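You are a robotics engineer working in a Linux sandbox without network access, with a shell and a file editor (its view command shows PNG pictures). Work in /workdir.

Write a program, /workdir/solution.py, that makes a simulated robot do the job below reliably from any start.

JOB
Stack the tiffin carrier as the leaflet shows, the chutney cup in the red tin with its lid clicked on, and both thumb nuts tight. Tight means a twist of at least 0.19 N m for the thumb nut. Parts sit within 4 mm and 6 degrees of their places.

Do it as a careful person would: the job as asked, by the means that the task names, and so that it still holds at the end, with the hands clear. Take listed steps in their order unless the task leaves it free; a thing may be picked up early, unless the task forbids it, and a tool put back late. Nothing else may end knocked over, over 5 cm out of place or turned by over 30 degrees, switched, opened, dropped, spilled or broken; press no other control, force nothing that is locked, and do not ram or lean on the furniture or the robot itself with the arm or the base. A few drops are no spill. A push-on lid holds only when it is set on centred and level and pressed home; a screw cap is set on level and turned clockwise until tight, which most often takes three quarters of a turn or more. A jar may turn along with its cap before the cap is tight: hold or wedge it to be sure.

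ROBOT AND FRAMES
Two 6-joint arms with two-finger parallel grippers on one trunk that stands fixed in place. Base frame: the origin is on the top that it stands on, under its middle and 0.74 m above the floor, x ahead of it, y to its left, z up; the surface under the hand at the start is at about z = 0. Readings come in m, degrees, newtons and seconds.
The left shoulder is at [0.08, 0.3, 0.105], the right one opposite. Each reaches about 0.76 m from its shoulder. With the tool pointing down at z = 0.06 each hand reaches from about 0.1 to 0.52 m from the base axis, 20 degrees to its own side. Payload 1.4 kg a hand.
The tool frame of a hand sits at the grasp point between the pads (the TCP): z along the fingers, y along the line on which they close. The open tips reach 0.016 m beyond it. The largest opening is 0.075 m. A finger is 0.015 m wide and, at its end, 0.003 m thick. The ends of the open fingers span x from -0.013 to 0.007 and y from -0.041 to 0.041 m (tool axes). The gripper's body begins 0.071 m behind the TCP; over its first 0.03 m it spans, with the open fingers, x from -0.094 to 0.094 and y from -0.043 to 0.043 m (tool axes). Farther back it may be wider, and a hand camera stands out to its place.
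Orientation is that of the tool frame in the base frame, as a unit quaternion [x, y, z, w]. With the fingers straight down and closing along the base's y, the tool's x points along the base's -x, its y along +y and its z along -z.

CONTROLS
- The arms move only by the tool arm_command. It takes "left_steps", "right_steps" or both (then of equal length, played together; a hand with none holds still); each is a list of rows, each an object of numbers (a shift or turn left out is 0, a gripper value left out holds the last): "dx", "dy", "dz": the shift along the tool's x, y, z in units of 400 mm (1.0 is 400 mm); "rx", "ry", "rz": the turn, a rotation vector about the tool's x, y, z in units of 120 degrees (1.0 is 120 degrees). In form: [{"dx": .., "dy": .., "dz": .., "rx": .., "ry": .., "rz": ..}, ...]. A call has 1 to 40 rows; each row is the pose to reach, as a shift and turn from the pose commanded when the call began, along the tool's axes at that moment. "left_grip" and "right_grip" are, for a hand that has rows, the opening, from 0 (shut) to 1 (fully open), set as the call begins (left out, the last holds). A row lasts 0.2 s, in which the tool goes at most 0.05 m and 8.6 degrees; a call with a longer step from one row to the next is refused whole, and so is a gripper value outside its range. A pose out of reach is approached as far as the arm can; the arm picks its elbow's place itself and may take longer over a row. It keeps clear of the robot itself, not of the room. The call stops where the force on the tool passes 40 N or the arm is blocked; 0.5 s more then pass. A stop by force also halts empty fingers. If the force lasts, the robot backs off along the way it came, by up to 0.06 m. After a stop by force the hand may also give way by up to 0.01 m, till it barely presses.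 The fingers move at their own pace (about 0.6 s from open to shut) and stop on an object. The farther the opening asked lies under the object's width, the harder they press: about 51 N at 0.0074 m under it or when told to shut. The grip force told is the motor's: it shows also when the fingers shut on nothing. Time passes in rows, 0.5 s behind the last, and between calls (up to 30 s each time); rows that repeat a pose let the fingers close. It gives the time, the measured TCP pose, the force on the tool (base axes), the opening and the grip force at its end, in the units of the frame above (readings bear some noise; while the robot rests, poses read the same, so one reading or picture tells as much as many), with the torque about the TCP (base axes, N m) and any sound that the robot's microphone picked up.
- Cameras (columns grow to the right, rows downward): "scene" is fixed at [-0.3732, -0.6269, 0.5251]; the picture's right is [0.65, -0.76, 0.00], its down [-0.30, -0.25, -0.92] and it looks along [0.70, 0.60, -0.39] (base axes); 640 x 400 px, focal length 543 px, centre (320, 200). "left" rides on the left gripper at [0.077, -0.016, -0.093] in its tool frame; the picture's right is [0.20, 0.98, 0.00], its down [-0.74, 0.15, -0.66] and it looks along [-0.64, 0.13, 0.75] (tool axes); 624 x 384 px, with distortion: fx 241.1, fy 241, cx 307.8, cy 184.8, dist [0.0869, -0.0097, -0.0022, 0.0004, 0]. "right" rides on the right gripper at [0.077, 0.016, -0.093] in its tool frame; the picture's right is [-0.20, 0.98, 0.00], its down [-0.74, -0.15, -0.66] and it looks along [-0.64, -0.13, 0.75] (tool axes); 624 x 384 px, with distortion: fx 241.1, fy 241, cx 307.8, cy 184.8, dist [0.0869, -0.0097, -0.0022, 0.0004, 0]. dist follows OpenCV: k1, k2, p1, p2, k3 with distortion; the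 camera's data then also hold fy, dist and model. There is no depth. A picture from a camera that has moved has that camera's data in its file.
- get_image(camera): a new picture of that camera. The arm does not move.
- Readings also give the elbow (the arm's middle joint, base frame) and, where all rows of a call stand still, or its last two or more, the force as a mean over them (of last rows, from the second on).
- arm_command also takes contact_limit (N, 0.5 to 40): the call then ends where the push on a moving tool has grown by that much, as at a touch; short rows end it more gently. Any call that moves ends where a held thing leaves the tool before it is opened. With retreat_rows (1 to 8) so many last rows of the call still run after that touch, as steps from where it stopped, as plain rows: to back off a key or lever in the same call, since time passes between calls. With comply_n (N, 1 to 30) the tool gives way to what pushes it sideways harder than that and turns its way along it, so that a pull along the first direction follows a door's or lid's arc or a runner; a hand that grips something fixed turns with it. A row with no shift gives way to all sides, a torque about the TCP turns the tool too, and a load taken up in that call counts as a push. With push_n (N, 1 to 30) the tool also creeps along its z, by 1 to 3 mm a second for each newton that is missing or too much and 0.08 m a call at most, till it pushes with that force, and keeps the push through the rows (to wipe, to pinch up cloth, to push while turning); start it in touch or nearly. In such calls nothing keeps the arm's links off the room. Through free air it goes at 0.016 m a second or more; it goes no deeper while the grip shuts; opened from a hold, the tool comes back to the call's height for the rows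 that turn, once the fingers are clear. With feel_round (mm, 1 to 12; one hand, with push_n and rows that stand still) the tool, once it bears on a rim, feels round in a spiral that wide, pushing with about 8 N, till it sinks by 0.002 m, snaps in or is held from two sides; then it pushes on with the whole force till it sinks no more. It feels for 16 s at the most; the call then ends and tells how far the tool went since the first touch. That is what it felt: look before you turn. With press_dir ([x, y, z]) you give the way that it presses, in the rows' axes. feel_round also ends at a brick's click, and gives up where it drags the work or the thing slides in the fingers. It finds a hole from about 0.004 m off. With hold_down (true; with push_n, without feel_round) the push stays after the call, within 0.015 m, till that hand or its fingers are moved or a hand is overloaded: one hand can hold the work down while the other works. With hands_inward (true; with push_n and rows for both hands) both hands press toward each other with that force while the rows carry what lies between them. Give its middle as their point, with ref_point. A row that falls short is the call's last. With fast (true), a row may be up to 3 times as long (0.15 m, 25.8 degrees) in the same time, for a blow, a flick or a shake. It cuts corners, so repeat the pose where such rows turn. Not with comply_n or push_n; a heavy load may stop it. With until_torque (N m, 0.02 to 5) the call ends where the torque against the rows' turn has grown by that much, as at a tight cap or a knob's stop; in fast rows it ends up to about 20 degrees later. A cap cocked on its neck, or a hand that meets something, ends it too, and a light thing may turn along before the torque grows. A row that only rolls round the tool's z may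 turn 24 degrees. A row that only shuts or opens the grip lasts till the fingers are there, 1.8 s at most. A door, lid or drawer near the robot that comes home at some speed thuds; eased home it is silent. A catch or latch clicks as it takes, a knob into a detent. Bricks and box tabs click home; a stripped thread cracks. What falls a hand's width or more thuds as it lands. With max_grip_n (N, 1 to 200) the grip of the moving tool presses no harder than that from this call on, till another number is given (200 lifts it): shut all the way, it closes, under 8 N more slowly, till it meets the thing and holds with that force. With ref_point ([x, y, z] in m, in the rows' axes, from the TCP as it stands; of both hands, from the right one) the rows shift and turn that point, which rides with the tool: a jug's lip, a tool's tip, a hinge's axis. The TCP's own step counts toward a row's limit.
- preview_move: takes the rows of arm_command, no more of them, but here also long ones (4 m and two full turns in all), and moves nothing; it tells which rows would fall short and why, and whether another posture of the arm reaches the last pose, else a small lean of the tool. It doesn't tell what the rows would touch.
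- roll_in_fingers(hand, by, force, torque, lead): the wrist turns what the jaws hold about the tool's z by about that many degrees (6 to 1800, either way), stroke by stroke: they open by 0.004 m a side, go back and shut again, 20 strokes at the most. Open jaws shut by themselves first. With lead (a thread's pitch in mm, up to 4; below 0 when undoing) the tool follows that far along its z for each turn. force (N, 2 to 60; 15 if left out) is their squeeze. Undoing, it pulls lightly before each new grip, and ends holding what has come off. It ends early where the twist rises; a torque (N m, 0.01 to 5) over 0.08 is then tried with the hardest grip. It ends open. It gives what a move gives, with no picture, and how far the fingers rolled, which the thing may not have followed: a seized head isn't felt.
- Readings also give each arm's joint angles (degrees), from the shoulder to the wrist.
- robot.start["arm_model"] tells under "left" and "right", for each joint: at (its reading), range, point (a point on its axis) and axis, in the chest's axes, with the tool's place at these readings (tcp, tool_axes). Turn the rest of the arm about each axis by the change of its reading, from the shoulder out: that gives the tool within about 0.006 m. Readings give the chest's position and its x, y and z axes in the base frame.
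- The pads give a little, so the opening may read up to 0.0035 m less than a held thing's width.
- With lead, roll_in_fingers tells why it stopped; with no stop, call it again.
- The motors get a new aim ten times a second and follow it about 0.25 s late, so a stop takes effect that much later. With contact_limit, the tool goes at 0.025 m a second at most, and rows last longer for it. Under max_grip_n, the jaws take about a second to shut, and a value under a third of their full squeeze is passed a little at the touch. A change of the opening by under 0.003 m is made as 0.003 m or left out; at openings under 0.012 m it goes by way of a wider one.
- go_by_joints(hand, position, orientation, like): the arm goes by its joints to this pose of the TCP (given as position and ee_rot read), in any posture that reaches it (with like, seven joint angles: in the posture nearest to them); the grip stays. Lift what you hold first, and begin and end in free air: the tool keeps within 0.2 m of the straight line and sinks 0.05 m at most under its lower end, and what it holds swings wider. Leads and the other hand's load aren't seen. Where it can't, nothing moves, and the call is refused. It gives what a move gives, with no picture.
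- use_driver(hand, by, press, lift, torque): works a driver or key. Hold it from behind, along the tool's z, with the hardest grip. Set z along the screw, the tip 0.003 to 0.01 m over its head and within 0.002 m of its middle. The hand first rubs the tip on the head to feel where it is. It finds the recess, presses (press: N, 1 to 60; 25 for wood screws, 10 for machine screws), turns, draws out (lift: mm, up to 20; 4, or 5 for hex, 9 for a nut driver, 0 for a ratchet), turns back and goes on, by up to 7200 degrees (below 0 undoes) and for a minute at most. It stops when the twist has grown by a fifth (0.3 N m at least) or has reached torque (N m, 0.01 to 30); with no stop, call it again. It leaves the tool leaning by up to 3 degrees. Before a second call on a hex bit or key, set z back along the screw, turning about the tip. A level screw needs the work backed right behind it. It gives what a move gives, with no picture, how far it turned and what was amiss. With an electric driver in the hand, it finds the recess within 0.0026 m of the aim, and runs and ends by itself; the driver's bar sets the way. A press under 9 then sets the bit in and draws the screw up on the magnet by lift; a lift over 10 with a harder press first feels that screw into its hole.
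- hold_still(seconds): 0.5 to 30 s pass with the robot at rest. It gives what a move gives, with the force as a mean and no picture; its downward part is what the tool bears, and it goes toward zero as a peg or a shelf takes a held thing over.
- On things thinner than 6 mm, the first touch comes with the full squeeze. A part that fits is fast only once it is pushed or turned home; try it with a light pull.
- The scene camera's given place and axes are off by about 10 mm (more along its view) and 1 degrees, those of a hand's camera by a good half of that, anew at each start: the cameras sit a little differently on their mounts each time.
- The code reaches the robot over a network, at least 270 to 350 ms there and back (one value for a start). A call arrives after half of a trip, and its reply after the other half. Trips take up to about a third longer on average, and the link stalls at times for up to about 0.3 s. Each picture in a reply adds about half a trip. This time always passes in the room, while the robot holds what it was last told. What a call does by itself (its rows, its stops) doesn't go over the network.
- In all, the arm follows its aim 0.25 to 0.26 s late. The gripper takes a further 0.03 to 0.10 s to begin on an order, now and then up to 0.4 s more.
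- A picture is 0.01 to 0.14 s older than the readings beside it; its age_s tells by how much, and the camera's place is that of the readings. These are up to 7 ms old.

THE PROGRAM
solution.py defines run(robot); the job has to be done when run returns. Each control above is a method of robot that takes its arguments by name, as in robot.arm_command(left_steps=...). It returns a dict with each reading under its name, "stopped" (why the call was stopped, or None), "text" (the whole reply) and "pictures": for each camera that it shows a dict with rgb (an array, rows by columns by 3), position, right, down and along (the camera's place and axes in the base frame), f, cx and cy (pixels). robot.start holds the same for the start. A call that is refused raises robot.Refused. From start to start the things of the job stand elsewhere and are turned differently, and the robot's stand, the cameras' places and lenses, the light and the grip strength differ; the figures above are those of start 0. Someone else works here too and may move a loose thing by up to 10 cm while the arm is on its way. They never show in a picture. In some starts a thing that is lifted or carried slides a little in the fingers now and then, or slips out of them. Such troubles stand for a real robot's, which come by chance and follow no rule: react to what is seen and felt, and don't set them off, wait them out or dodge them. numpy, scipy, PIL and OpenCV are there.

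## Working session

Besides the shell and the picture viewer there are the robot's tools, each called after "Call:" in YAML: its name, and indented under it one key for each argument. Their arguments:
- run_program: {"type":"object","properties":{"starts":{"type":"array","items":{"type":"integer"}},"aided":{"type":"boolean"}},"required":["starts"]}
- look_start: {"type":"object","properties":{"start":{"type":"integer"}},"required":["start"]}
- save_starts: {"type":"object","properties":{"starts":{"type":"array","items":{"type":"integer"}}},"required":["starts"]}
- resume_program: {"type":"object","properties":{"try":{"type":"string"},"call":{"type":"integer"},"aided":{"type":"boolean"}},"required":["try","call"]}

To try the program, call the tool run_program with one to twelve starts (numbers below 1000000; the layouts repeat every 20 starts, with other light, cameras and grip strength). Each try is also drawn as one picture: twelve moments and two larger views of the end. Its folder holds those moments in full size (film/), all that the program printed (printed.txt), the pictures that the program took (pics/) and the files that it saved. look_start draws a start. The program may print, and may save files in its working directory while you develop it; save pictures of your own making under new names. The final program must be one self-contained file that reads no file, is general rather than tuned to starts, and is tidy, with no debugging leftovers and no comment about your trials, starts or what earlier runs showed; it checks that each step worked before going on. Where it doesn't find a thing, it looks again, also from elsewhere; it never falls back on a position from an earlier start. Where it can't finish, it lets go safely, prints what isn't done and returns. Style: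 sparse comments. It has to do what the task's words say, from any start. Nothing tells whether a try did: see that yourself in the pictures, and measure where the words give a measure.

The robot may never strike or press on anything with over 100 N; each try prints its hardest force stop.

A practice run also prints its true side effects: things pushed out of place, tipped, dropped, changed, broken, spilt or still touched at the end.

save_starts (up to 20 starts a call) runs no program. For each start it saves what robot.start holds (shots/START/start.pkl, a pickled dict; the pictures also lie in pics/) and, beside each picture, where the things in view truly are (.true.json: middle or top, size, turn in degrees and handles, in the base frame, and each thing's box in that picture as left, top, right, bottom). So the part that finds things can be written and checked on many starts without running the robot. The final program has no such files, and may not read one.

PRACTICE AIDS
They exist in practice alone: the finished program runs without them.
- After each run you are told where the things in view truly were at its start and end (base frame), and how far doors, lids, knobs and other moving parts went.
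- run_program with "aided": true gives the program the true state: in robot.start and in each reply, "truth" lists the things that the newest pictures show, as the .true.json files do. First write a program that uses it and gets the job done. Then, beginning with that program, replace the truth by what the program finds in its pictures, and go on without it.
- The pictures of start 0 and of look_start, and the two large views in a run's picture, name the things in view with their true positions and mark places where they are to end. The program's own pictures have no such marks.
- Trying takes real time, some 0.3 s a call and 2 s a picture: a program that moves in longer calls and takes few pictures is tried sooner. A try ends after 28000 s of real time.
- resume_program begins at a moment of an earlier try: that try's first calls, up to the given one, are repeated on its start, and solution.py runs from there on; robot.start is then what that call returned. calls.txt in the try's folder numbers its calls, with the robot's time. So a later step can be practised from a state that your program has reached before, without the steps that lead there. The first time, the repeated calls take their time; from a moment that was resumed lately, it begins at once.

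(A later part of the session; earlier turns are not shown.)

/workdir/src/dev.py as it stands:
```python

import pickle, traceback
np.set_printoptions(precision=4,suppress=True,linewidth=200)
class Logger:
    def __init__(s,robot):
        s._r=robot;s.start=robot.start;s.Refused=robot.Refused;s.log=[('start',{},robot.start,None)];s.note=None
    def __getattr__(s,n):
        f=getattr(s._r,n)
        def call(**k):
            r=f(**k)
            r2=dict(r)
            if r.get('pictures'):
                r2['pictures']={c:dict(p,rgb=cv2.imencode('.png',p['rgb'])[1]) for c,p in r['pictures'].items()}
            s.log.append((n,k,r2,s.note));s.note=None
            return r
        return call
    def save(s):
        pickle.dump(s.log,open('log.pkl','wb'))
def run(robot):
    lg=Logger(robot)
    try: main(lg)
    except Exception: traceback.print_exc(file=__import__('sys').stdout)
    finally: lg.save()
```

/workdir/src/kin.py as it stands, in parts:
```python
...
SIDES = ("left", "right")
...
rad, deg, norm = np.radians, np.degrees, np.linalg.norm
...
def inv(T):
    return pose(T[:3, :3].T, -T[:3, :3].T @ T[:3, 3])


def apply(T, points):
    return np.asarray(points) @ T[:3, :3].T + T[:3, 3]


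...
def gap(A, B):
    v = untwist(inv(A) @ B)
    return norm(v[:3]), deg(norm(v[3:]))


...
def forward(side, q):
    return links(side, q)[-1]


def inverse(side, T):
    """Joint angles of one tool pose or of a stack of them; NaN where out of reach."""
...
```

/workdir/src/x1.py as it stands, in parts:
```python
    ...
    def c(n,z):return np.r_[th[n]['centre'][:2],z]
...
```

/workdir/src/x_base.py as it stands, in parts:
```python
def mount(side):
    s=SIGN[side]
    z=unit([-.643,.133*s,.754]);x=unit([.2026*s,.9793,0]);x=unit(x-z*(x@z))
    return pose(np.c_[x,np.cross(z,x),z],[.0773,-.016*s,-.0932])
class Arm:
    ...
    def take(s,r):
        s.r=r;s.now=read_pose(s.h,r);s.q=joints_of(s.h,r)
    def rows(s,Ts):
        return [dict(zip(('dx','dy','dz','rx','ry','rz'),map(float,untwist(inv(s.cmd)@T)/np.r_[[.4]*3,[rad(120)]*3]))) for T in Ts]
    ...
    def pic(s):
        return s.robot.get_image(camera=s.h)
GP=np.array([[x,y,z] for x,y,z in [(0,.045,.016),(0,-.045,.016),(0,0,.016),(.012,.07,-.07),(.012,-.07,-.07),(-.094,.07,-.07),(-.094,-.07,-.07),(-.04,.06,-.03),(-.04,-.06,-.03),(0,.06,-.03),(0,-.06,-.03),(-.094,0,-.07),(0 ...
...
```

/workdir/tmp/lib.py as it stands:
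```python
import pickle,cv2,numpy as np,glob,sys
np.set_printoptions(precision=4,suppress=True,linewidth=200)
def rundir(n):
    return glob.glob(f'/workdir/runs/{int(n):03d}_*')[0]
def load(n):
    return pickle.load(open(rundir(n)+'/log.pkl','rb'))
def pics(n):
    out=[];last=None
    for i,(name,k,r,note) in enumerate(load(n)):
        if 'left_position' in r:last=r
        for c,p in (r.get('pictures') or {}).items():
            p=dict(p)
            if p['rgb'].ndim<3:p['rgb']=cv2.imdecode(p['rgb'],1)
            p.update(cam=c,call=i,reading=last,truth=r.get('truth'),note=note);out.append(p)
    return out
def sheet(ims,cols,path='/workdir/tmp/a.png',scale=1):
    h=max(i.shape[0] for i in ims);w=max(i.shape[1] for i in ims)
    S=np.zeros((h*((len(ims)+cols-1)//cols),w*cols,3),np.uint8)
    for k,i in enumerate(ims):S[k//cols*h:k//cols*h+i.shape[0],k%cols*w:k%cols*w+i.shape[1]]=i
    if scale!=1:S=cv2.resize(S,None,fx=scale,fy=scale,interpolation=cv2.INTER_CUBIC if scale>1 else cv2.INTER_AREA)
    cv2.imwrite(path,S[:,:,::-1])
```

View /workdir/tmp/a.png

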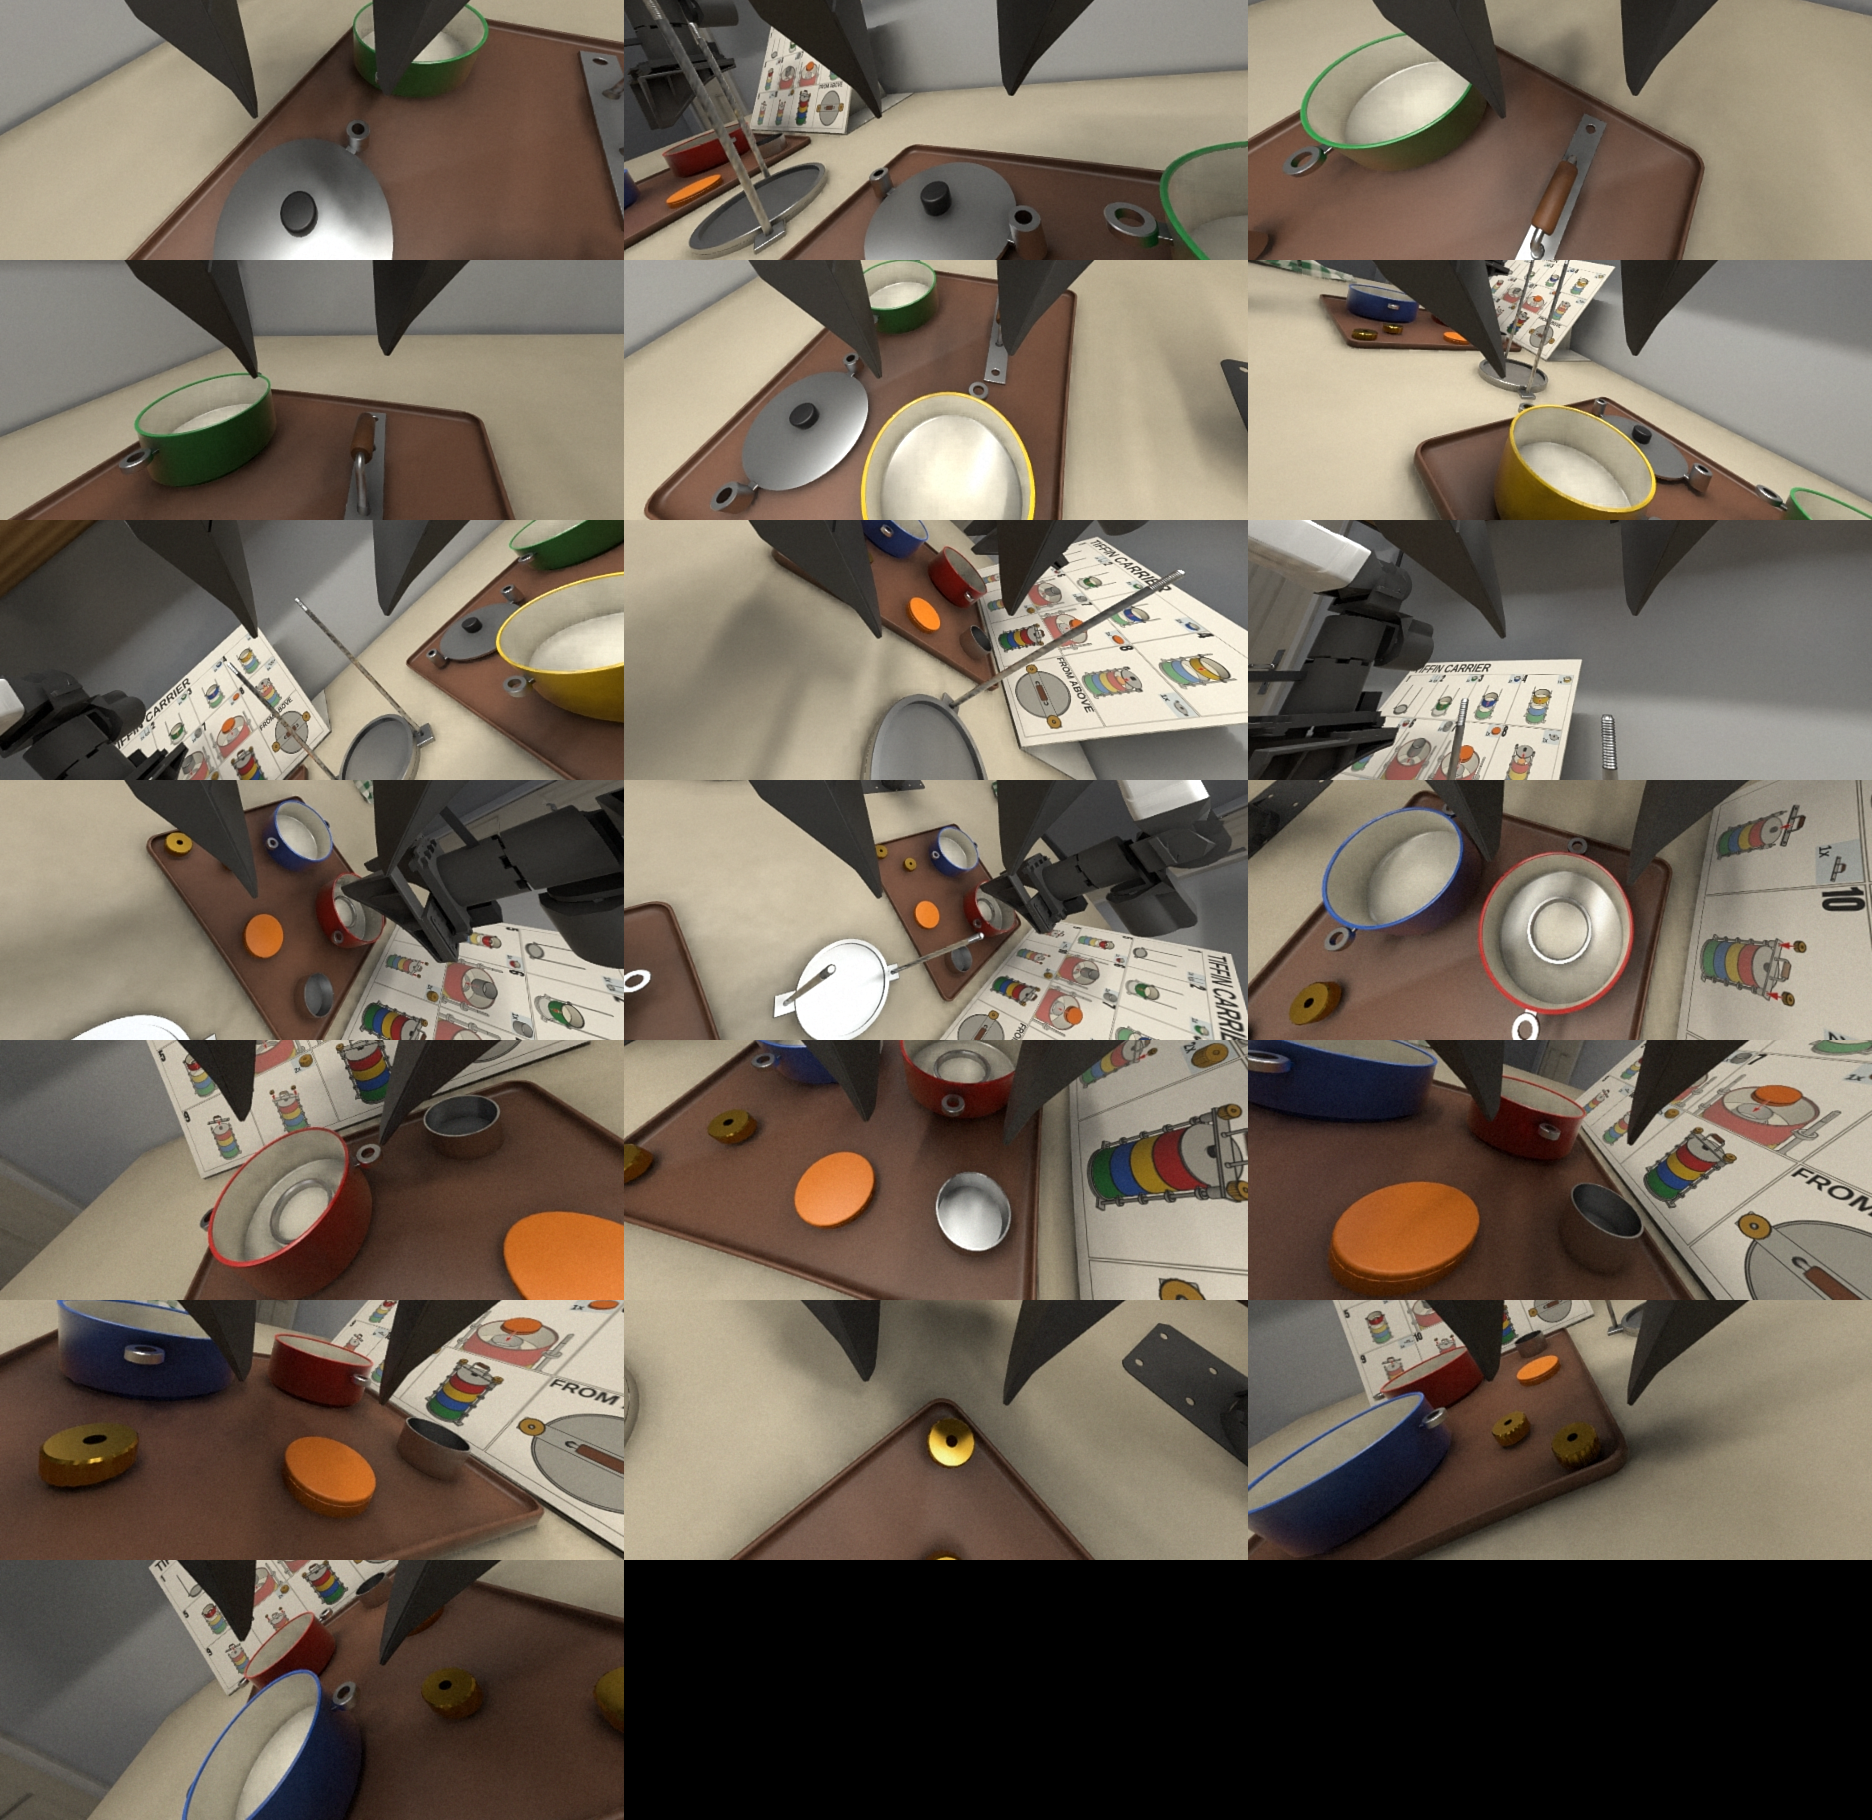

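View /workdir/tmp/b.png

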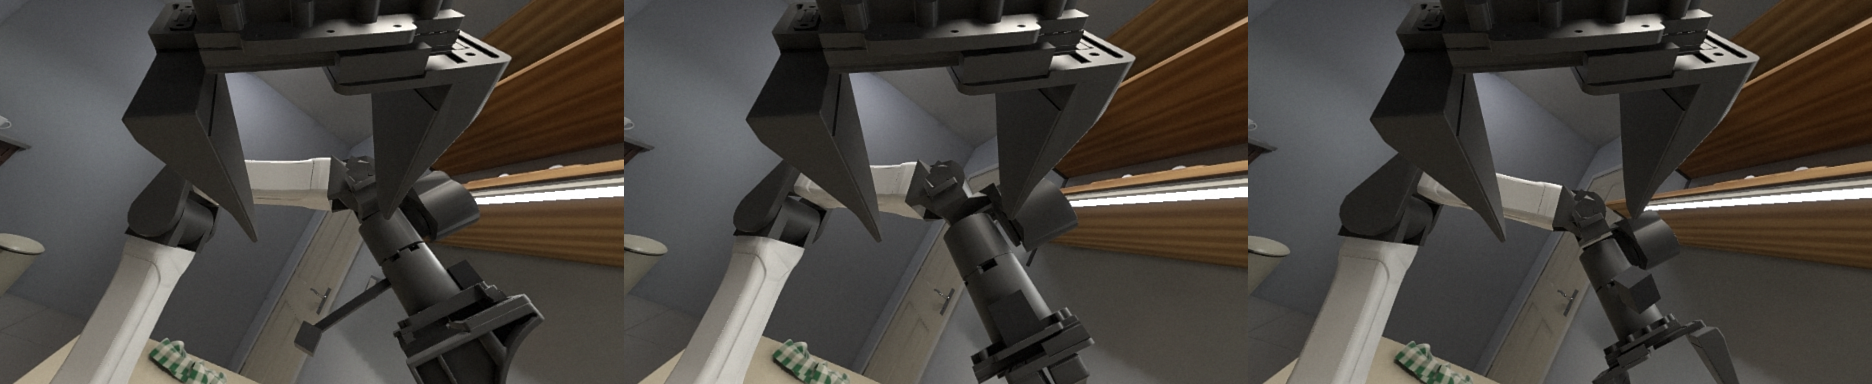

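```bash
cd /workdir; python3 - <<'E'
exec(open('tmp/lib.py').read())
P=pics(4)[3:]
def crop(i,x,y,w=100,h=80,s=4):
    im=P[i]['rgb'][:260][::-1,::-1]
    x0=int(np.clip(x-w//2,0,624-w));y0=int(np.clip(y-h//2,0,260-h))
    return cv2.resize(im[y0:y0+h,x0:x0+w],None,fx=s,fy=s,interpolation=cv2.INTER_CUBIC)
sheet([crop(1,400,225),crop(1,510,220),crop(1,145,230),crop(2,60,160),crop(8,360,225),crop(11,325,205),crop(15,145,55),crop(15,90,155),crop(2,335,140),crop(7,100,190),crop(10,185,210),crop(1,310,200)],4)
E
```

```text
(no output)
```

View /workdir/tmp/a.png

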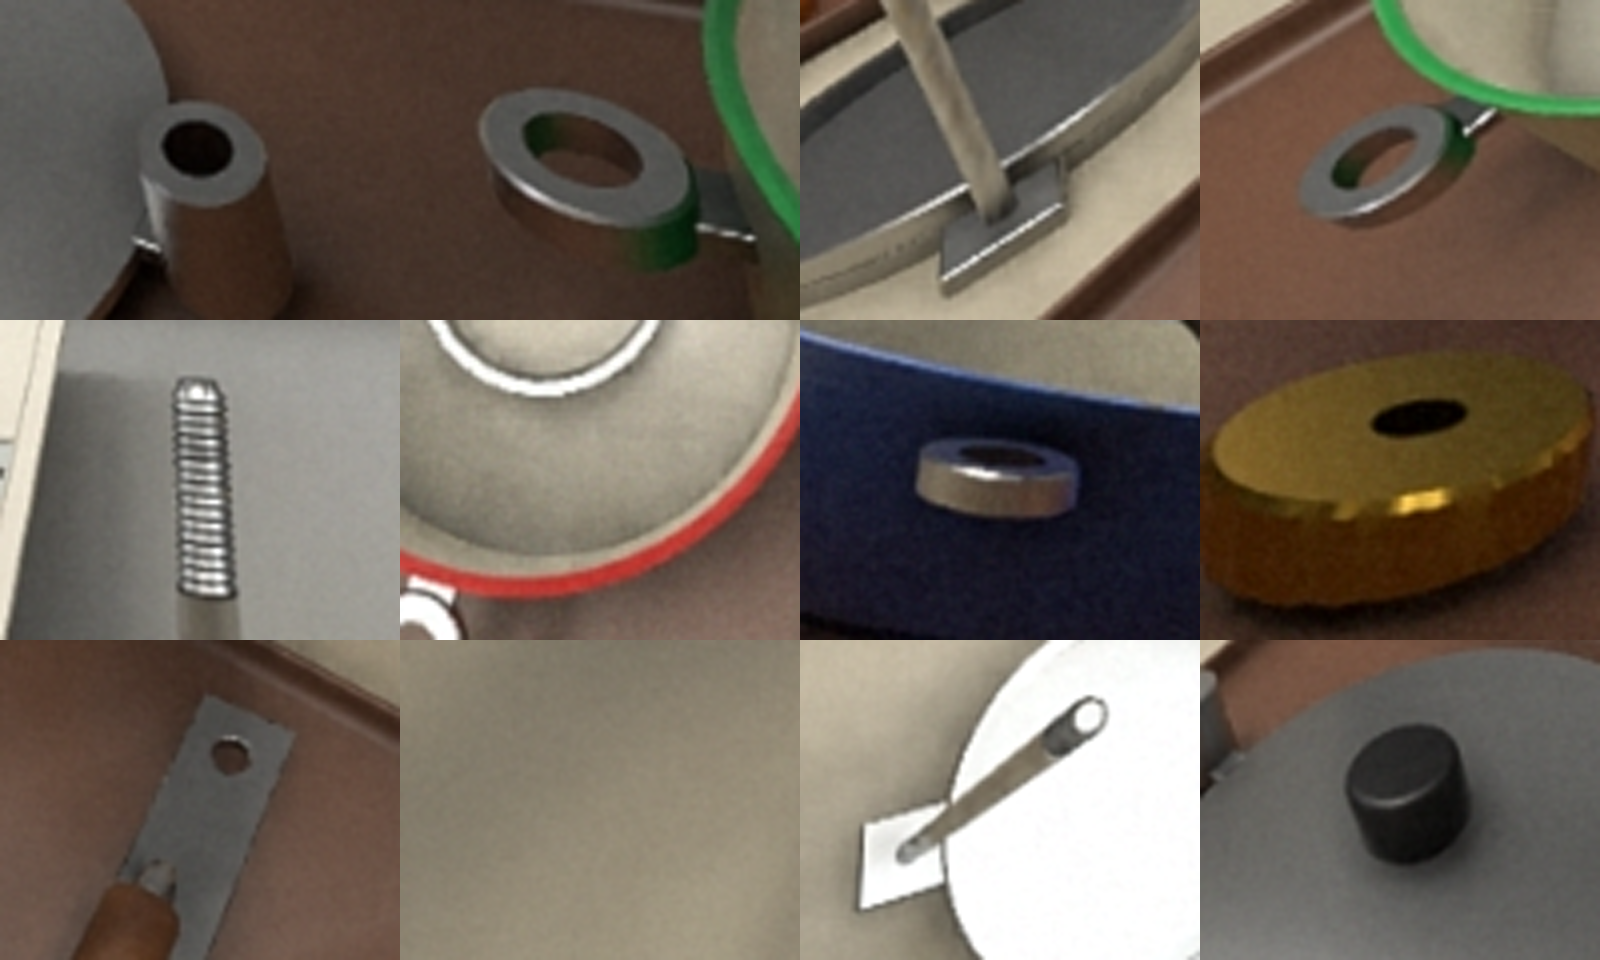

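```bash
cd /workdir; python3 - <<'E'
exec(open('tmp/lib.py').read())
ims=[]
for s in range(20):
    d=pickle.load(open(f'/workdir/shots/{s}/start.pkl','rb'))
    ims+=[d['pictures'][h]['rgb'] for h in ('left','right')]
sheet(ims,8,scale=.38)
P=pics(4)
print([ (p['cam'],int(p['rgb'].mean())) for p in P])
E
ls -la --time-style=full-iso runs/004_start2 runs/004_start2/pics | cut -c30- | sed -n '1,16p;$p'
```

```text
[('scene', 100), ('right', 112), ('left', 109), ('right', 107), ('right', 95), ('right', 109), ('right', 95), ('right', 131), ('right', 118), ('right', 95), ('right', 117), ('right', 92), ('right', 100), ('right', 112), ('left', 104), ('left', 94), ('left', 95), ('left', 81), ('left', 84), ('left', 102), ('left', 91), ('left', 76), ('right', 69), ('left', 99), ('right', 69), ('left', 103), ('right', 65), ('left', 104)]


4096 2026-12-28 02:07:36.592506439 +0000 .
4096 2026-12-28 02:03:47.344496770 +0000 ..
1428 1970-01-01 00:00:00.000000000 +0000 calls.txt
4096 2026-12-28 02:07:36.580506439 +0000 film
4336 1970-01-01 00:00:00.000000000 +0000 film.png
0613 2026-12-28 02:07:13.788505477 +0000 log.pkl
4096 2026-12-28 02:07:13.751750886 +0000 pics
3002 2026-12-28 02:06:38.436503986 +0000 printed.txt
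0208 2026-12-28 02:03:47.348620725 +0000 solution.py



96 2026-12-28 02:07:13.751750886 +0000 .
96 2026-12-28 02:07:36.592506439 +0000 ..
03 1970-01-01 00:00:00.000000000 +0000 085_left.png
```

View /workdir/tmp/a.png

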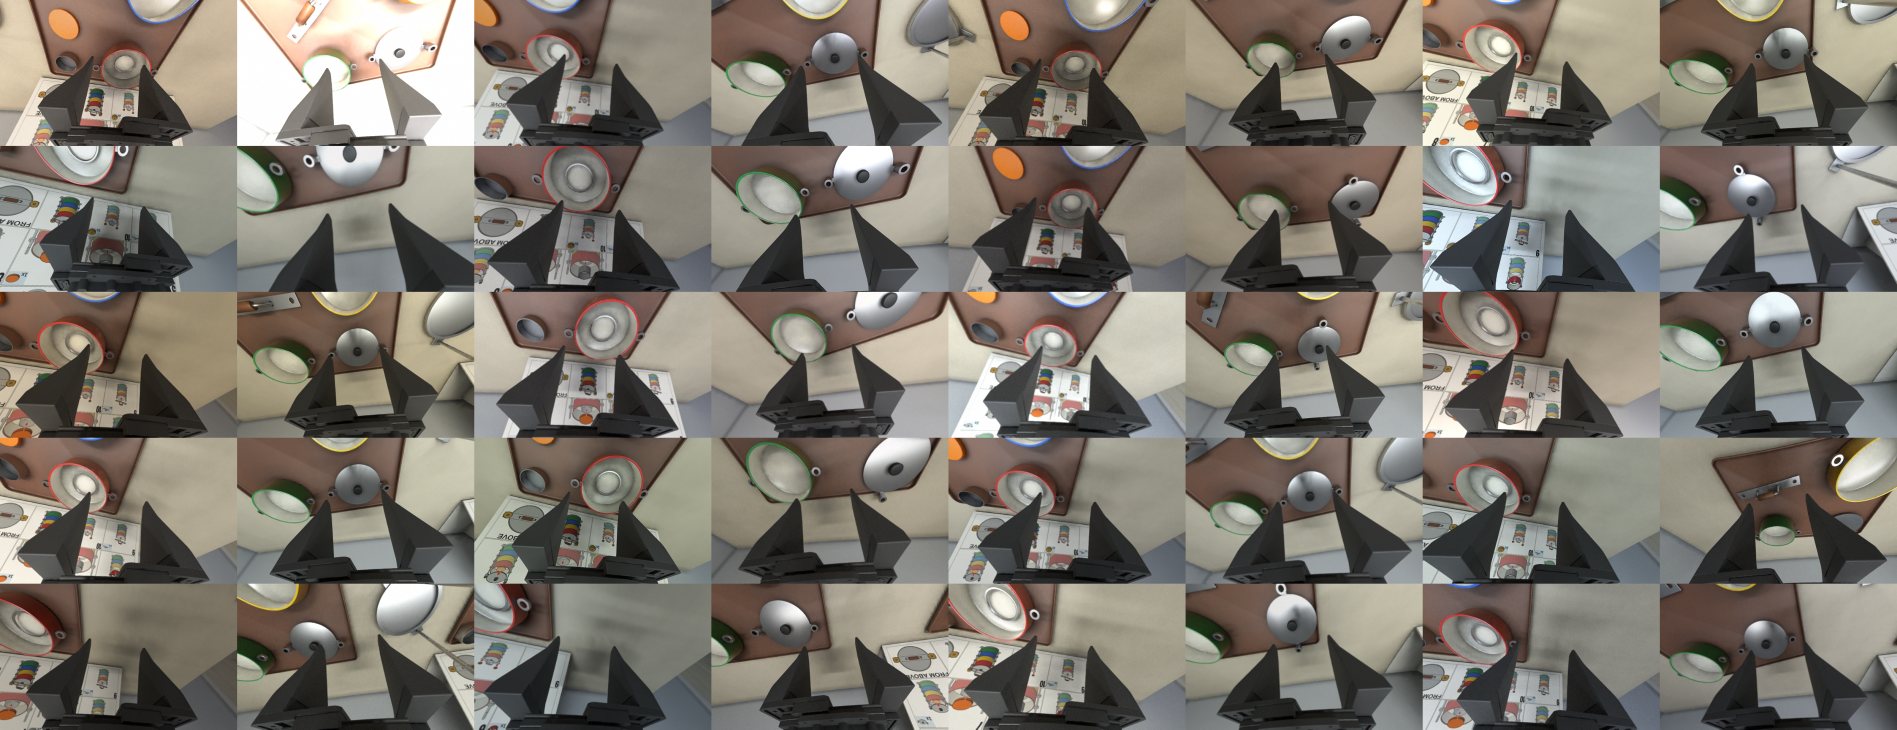

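```bash
cd /workdir; python3 - <<'E'
exec(open('tmp/lib.py').read())
P=pics(4)[3:]
def g(im,x0,x1,y0,y1,s=2):
    im=(255*(im/255.)**.5).astype(np.uint8)
    im=cv2.resize(im[y0:y1,x0:x1],None,fx=s,fy=s,interpolation=cv2.INTER_CUBIC)
    for x in range(x0,x1,50): cv2.putText(im,str(x),(int((x-x0)*s),12),0,.4,(255,0,0));cv2.line(im,(int((x-x0)*s),0),(int((x-x0)*s),20),(255,0,0))
    for y in range(y0,y1,50): cv2.putText(im,str(y),(0,int((y-y0)*s)),0,.4,(255,0,0));cv2.line(im,(0,int((y-y0)*s)),(30,int((y-y0)*s)),(255,0,0))
    return im
sheet([g(P[i]['rgb'],70,550,120,384) for i in (20,22,19,2)],2)
print([P[i]['reading'][P[i]['cam']+'_opening'] for i in (20,22,19,2)])
E
```

```text
[0.075, 0.0, 0.075, 0.075]
```

View /workdir/tmp/a.png

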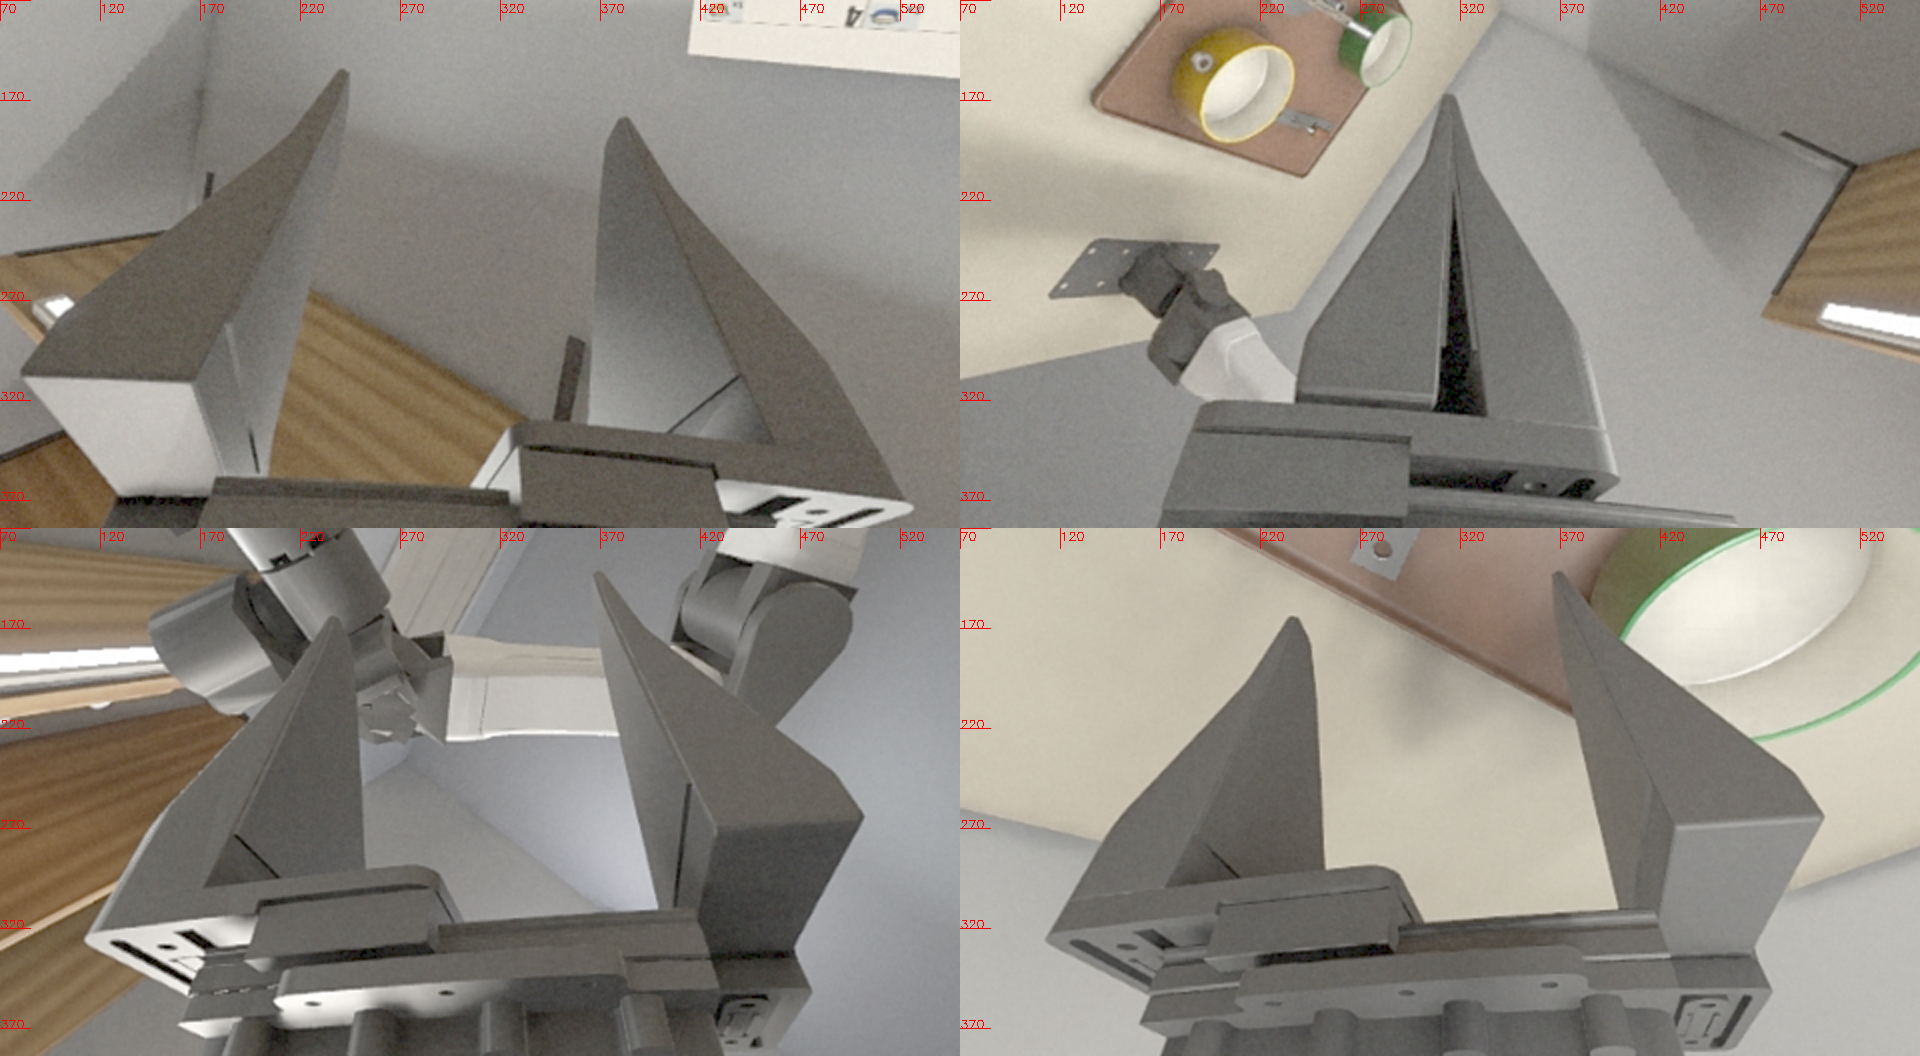

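```bash
cd /workdir; cat > tmp/ov.py <<'E'
exec(open('src/kin.py').read());exec(open('src/x_base.py').read())
np.set_printoptions(precision=3,suppress=True,linewidth=200)
rng=np.random.default_rng(0)
G=np.array([[x,y,0.02] for x in np.arange(.10,.56,.02) for y in np.arange(-.08,.62,.02) if np.hypot(x-.06,y-.3)>.12 and np.hypot(x-.06,y-.3)<.58])
M=mount('left');C=[]
for i in range(60000):
    q=np.array([rng.uniform(-75,50),rng.uniform(-40,15),rng.uniform(40,100),rng.uniform(70,84),rng.uniform(-50,50),rng.uniform(-110,110)]).round()
    T=forward('left',q);P=apply(T,GP)
    if P[:,2].min()<.245 or P[:,0].max()>.47 or P[:,1].min()<.04:continue
    X=apply(inv(T@M),G);u=X[:,0]/X[:,2]*250+308;v=X[:,1]/X[:,2]*250+185
    d=norm(X,axis=1);el=(T@M)[2,3]/d
    ok=(X[:,2]>0)&(u>45)&(u<580)&(v>35)&((v<140)|((v<230)&(abs(u-308)>170)))
    C.append((q,ok*el**1.5/d))
print(len(C))
Q=np.array([c[0] for c in C]);W=np.array([c[1] for c in C])
for K in (3,4):
    sel=[0]*K
    for it in range(5):
        for k in range(K):
            o=np.max([W[j] for i,j in enumerate(sel) if i!=k],0)
            sel[k]=np.argmax(np.sqrt(np.maximum(W,o)).sum(1))
    b=W[sel].max(0);print(K,(b>0).mean(),np.percentile(b,[10,50,90]));print(Q[sel]);print([forward('left',q)[:3,3] for q in Q[sel]])
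E
python3 tmp/ov.py
```

```text
37862
3 0.8037974683544303 [0.    1.841 2.303]
[[  27.  -28.   90.   84.   20. -106.]
 [  -5.  -15.   85.   84.  -34.  106.]
 [   4.  -32.   90.   78.   31. -109.]]
[array([0.295, 0.312, 0.334]), array([0.325, 0.405, 0.337]), array([0.27 , 0.193, 0.379])]
4 0.9 [1.309 2.077 2.45 ]
[[  27.  -28.   90.   84.   20. -106.]
 [ -45.   -0.   86.   79.  -37.  108.]
 [  -1.  -19.   94.   72.   35.  -99.]
 [  -7.   -6.   86.   83.  -37.  107.]]
[array([0.295, 0.312, 0.334]), array([0.381, 0.168, 0.274]), array([0.319, 0.165, 0.325]), array([0.363, 0.397, 0.3  ])]
```

```bash
cd /workdir; cat > src/x2.py <<'E'
def both(robot,arms,goals,grip):
    a=[inverse(A.h,A.cmd) for A in arms];n=1
    while 1:
        Ts=[[forward(A.h,x+(g-x)*i/n) for i in range(n+1)] for A,x,g in zip(arms,a,goals)]
        g=np.array([gap(A,B) for T in Ts for A,B in zip(T,T[1:])]).max(0)
        if g[0]<.045 and g[1]<8.2:break
        n+=1
    Ts=[T[1:]+T[-1:] for T in Ts]
    while Ts[0]:
        k={};m=12
        for A,T in zip(arms,Ts):k[A.h+'_steps']=A.rows(T[:m]);k[A.h+'_grip']=grip;A.cmd=T[:m][-1]
        robot.note={A.h:A.cmd for A in arms}
        r=robot.arm_command(**k)
        if r['stopped'] or 'out of reach' in r['text']:print(r['text'])
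        for A in arms:A.take(r)
        Ts=[T[m:] for T in Ts]
def main(robot):
    arms=[Arm(robot,h) for h in SIDES]
    m=np.array([-1,1,1,1,-1,-1])
    P=np.array([[0,-15,85,82,0,0],[-25,-15,85,82,0,0],[30,-20,87,82,30,-100],[0,-15,85,82,35,-100],[-15,-10,85,82,-35,100],[-42,-5,85,80,-35,100]],float)
    both(robot,arms,[np.array([0,-5,95,82,0,0.]),np.array([0,-5,95,82,0,0.])],1)
    for i,j,g in ((0,1,1),(1,0,0),(2,3,1),(3,2,.4),(4,5,1),(5,4,1)):
        both(robot,arms,[P[i],P[j]*m],g)
        for A in arms:A.pic()
E
cat src/kin.py src/x_base.py src/x2.py src/dev.py > solution.py
```

```text
(no output)
```

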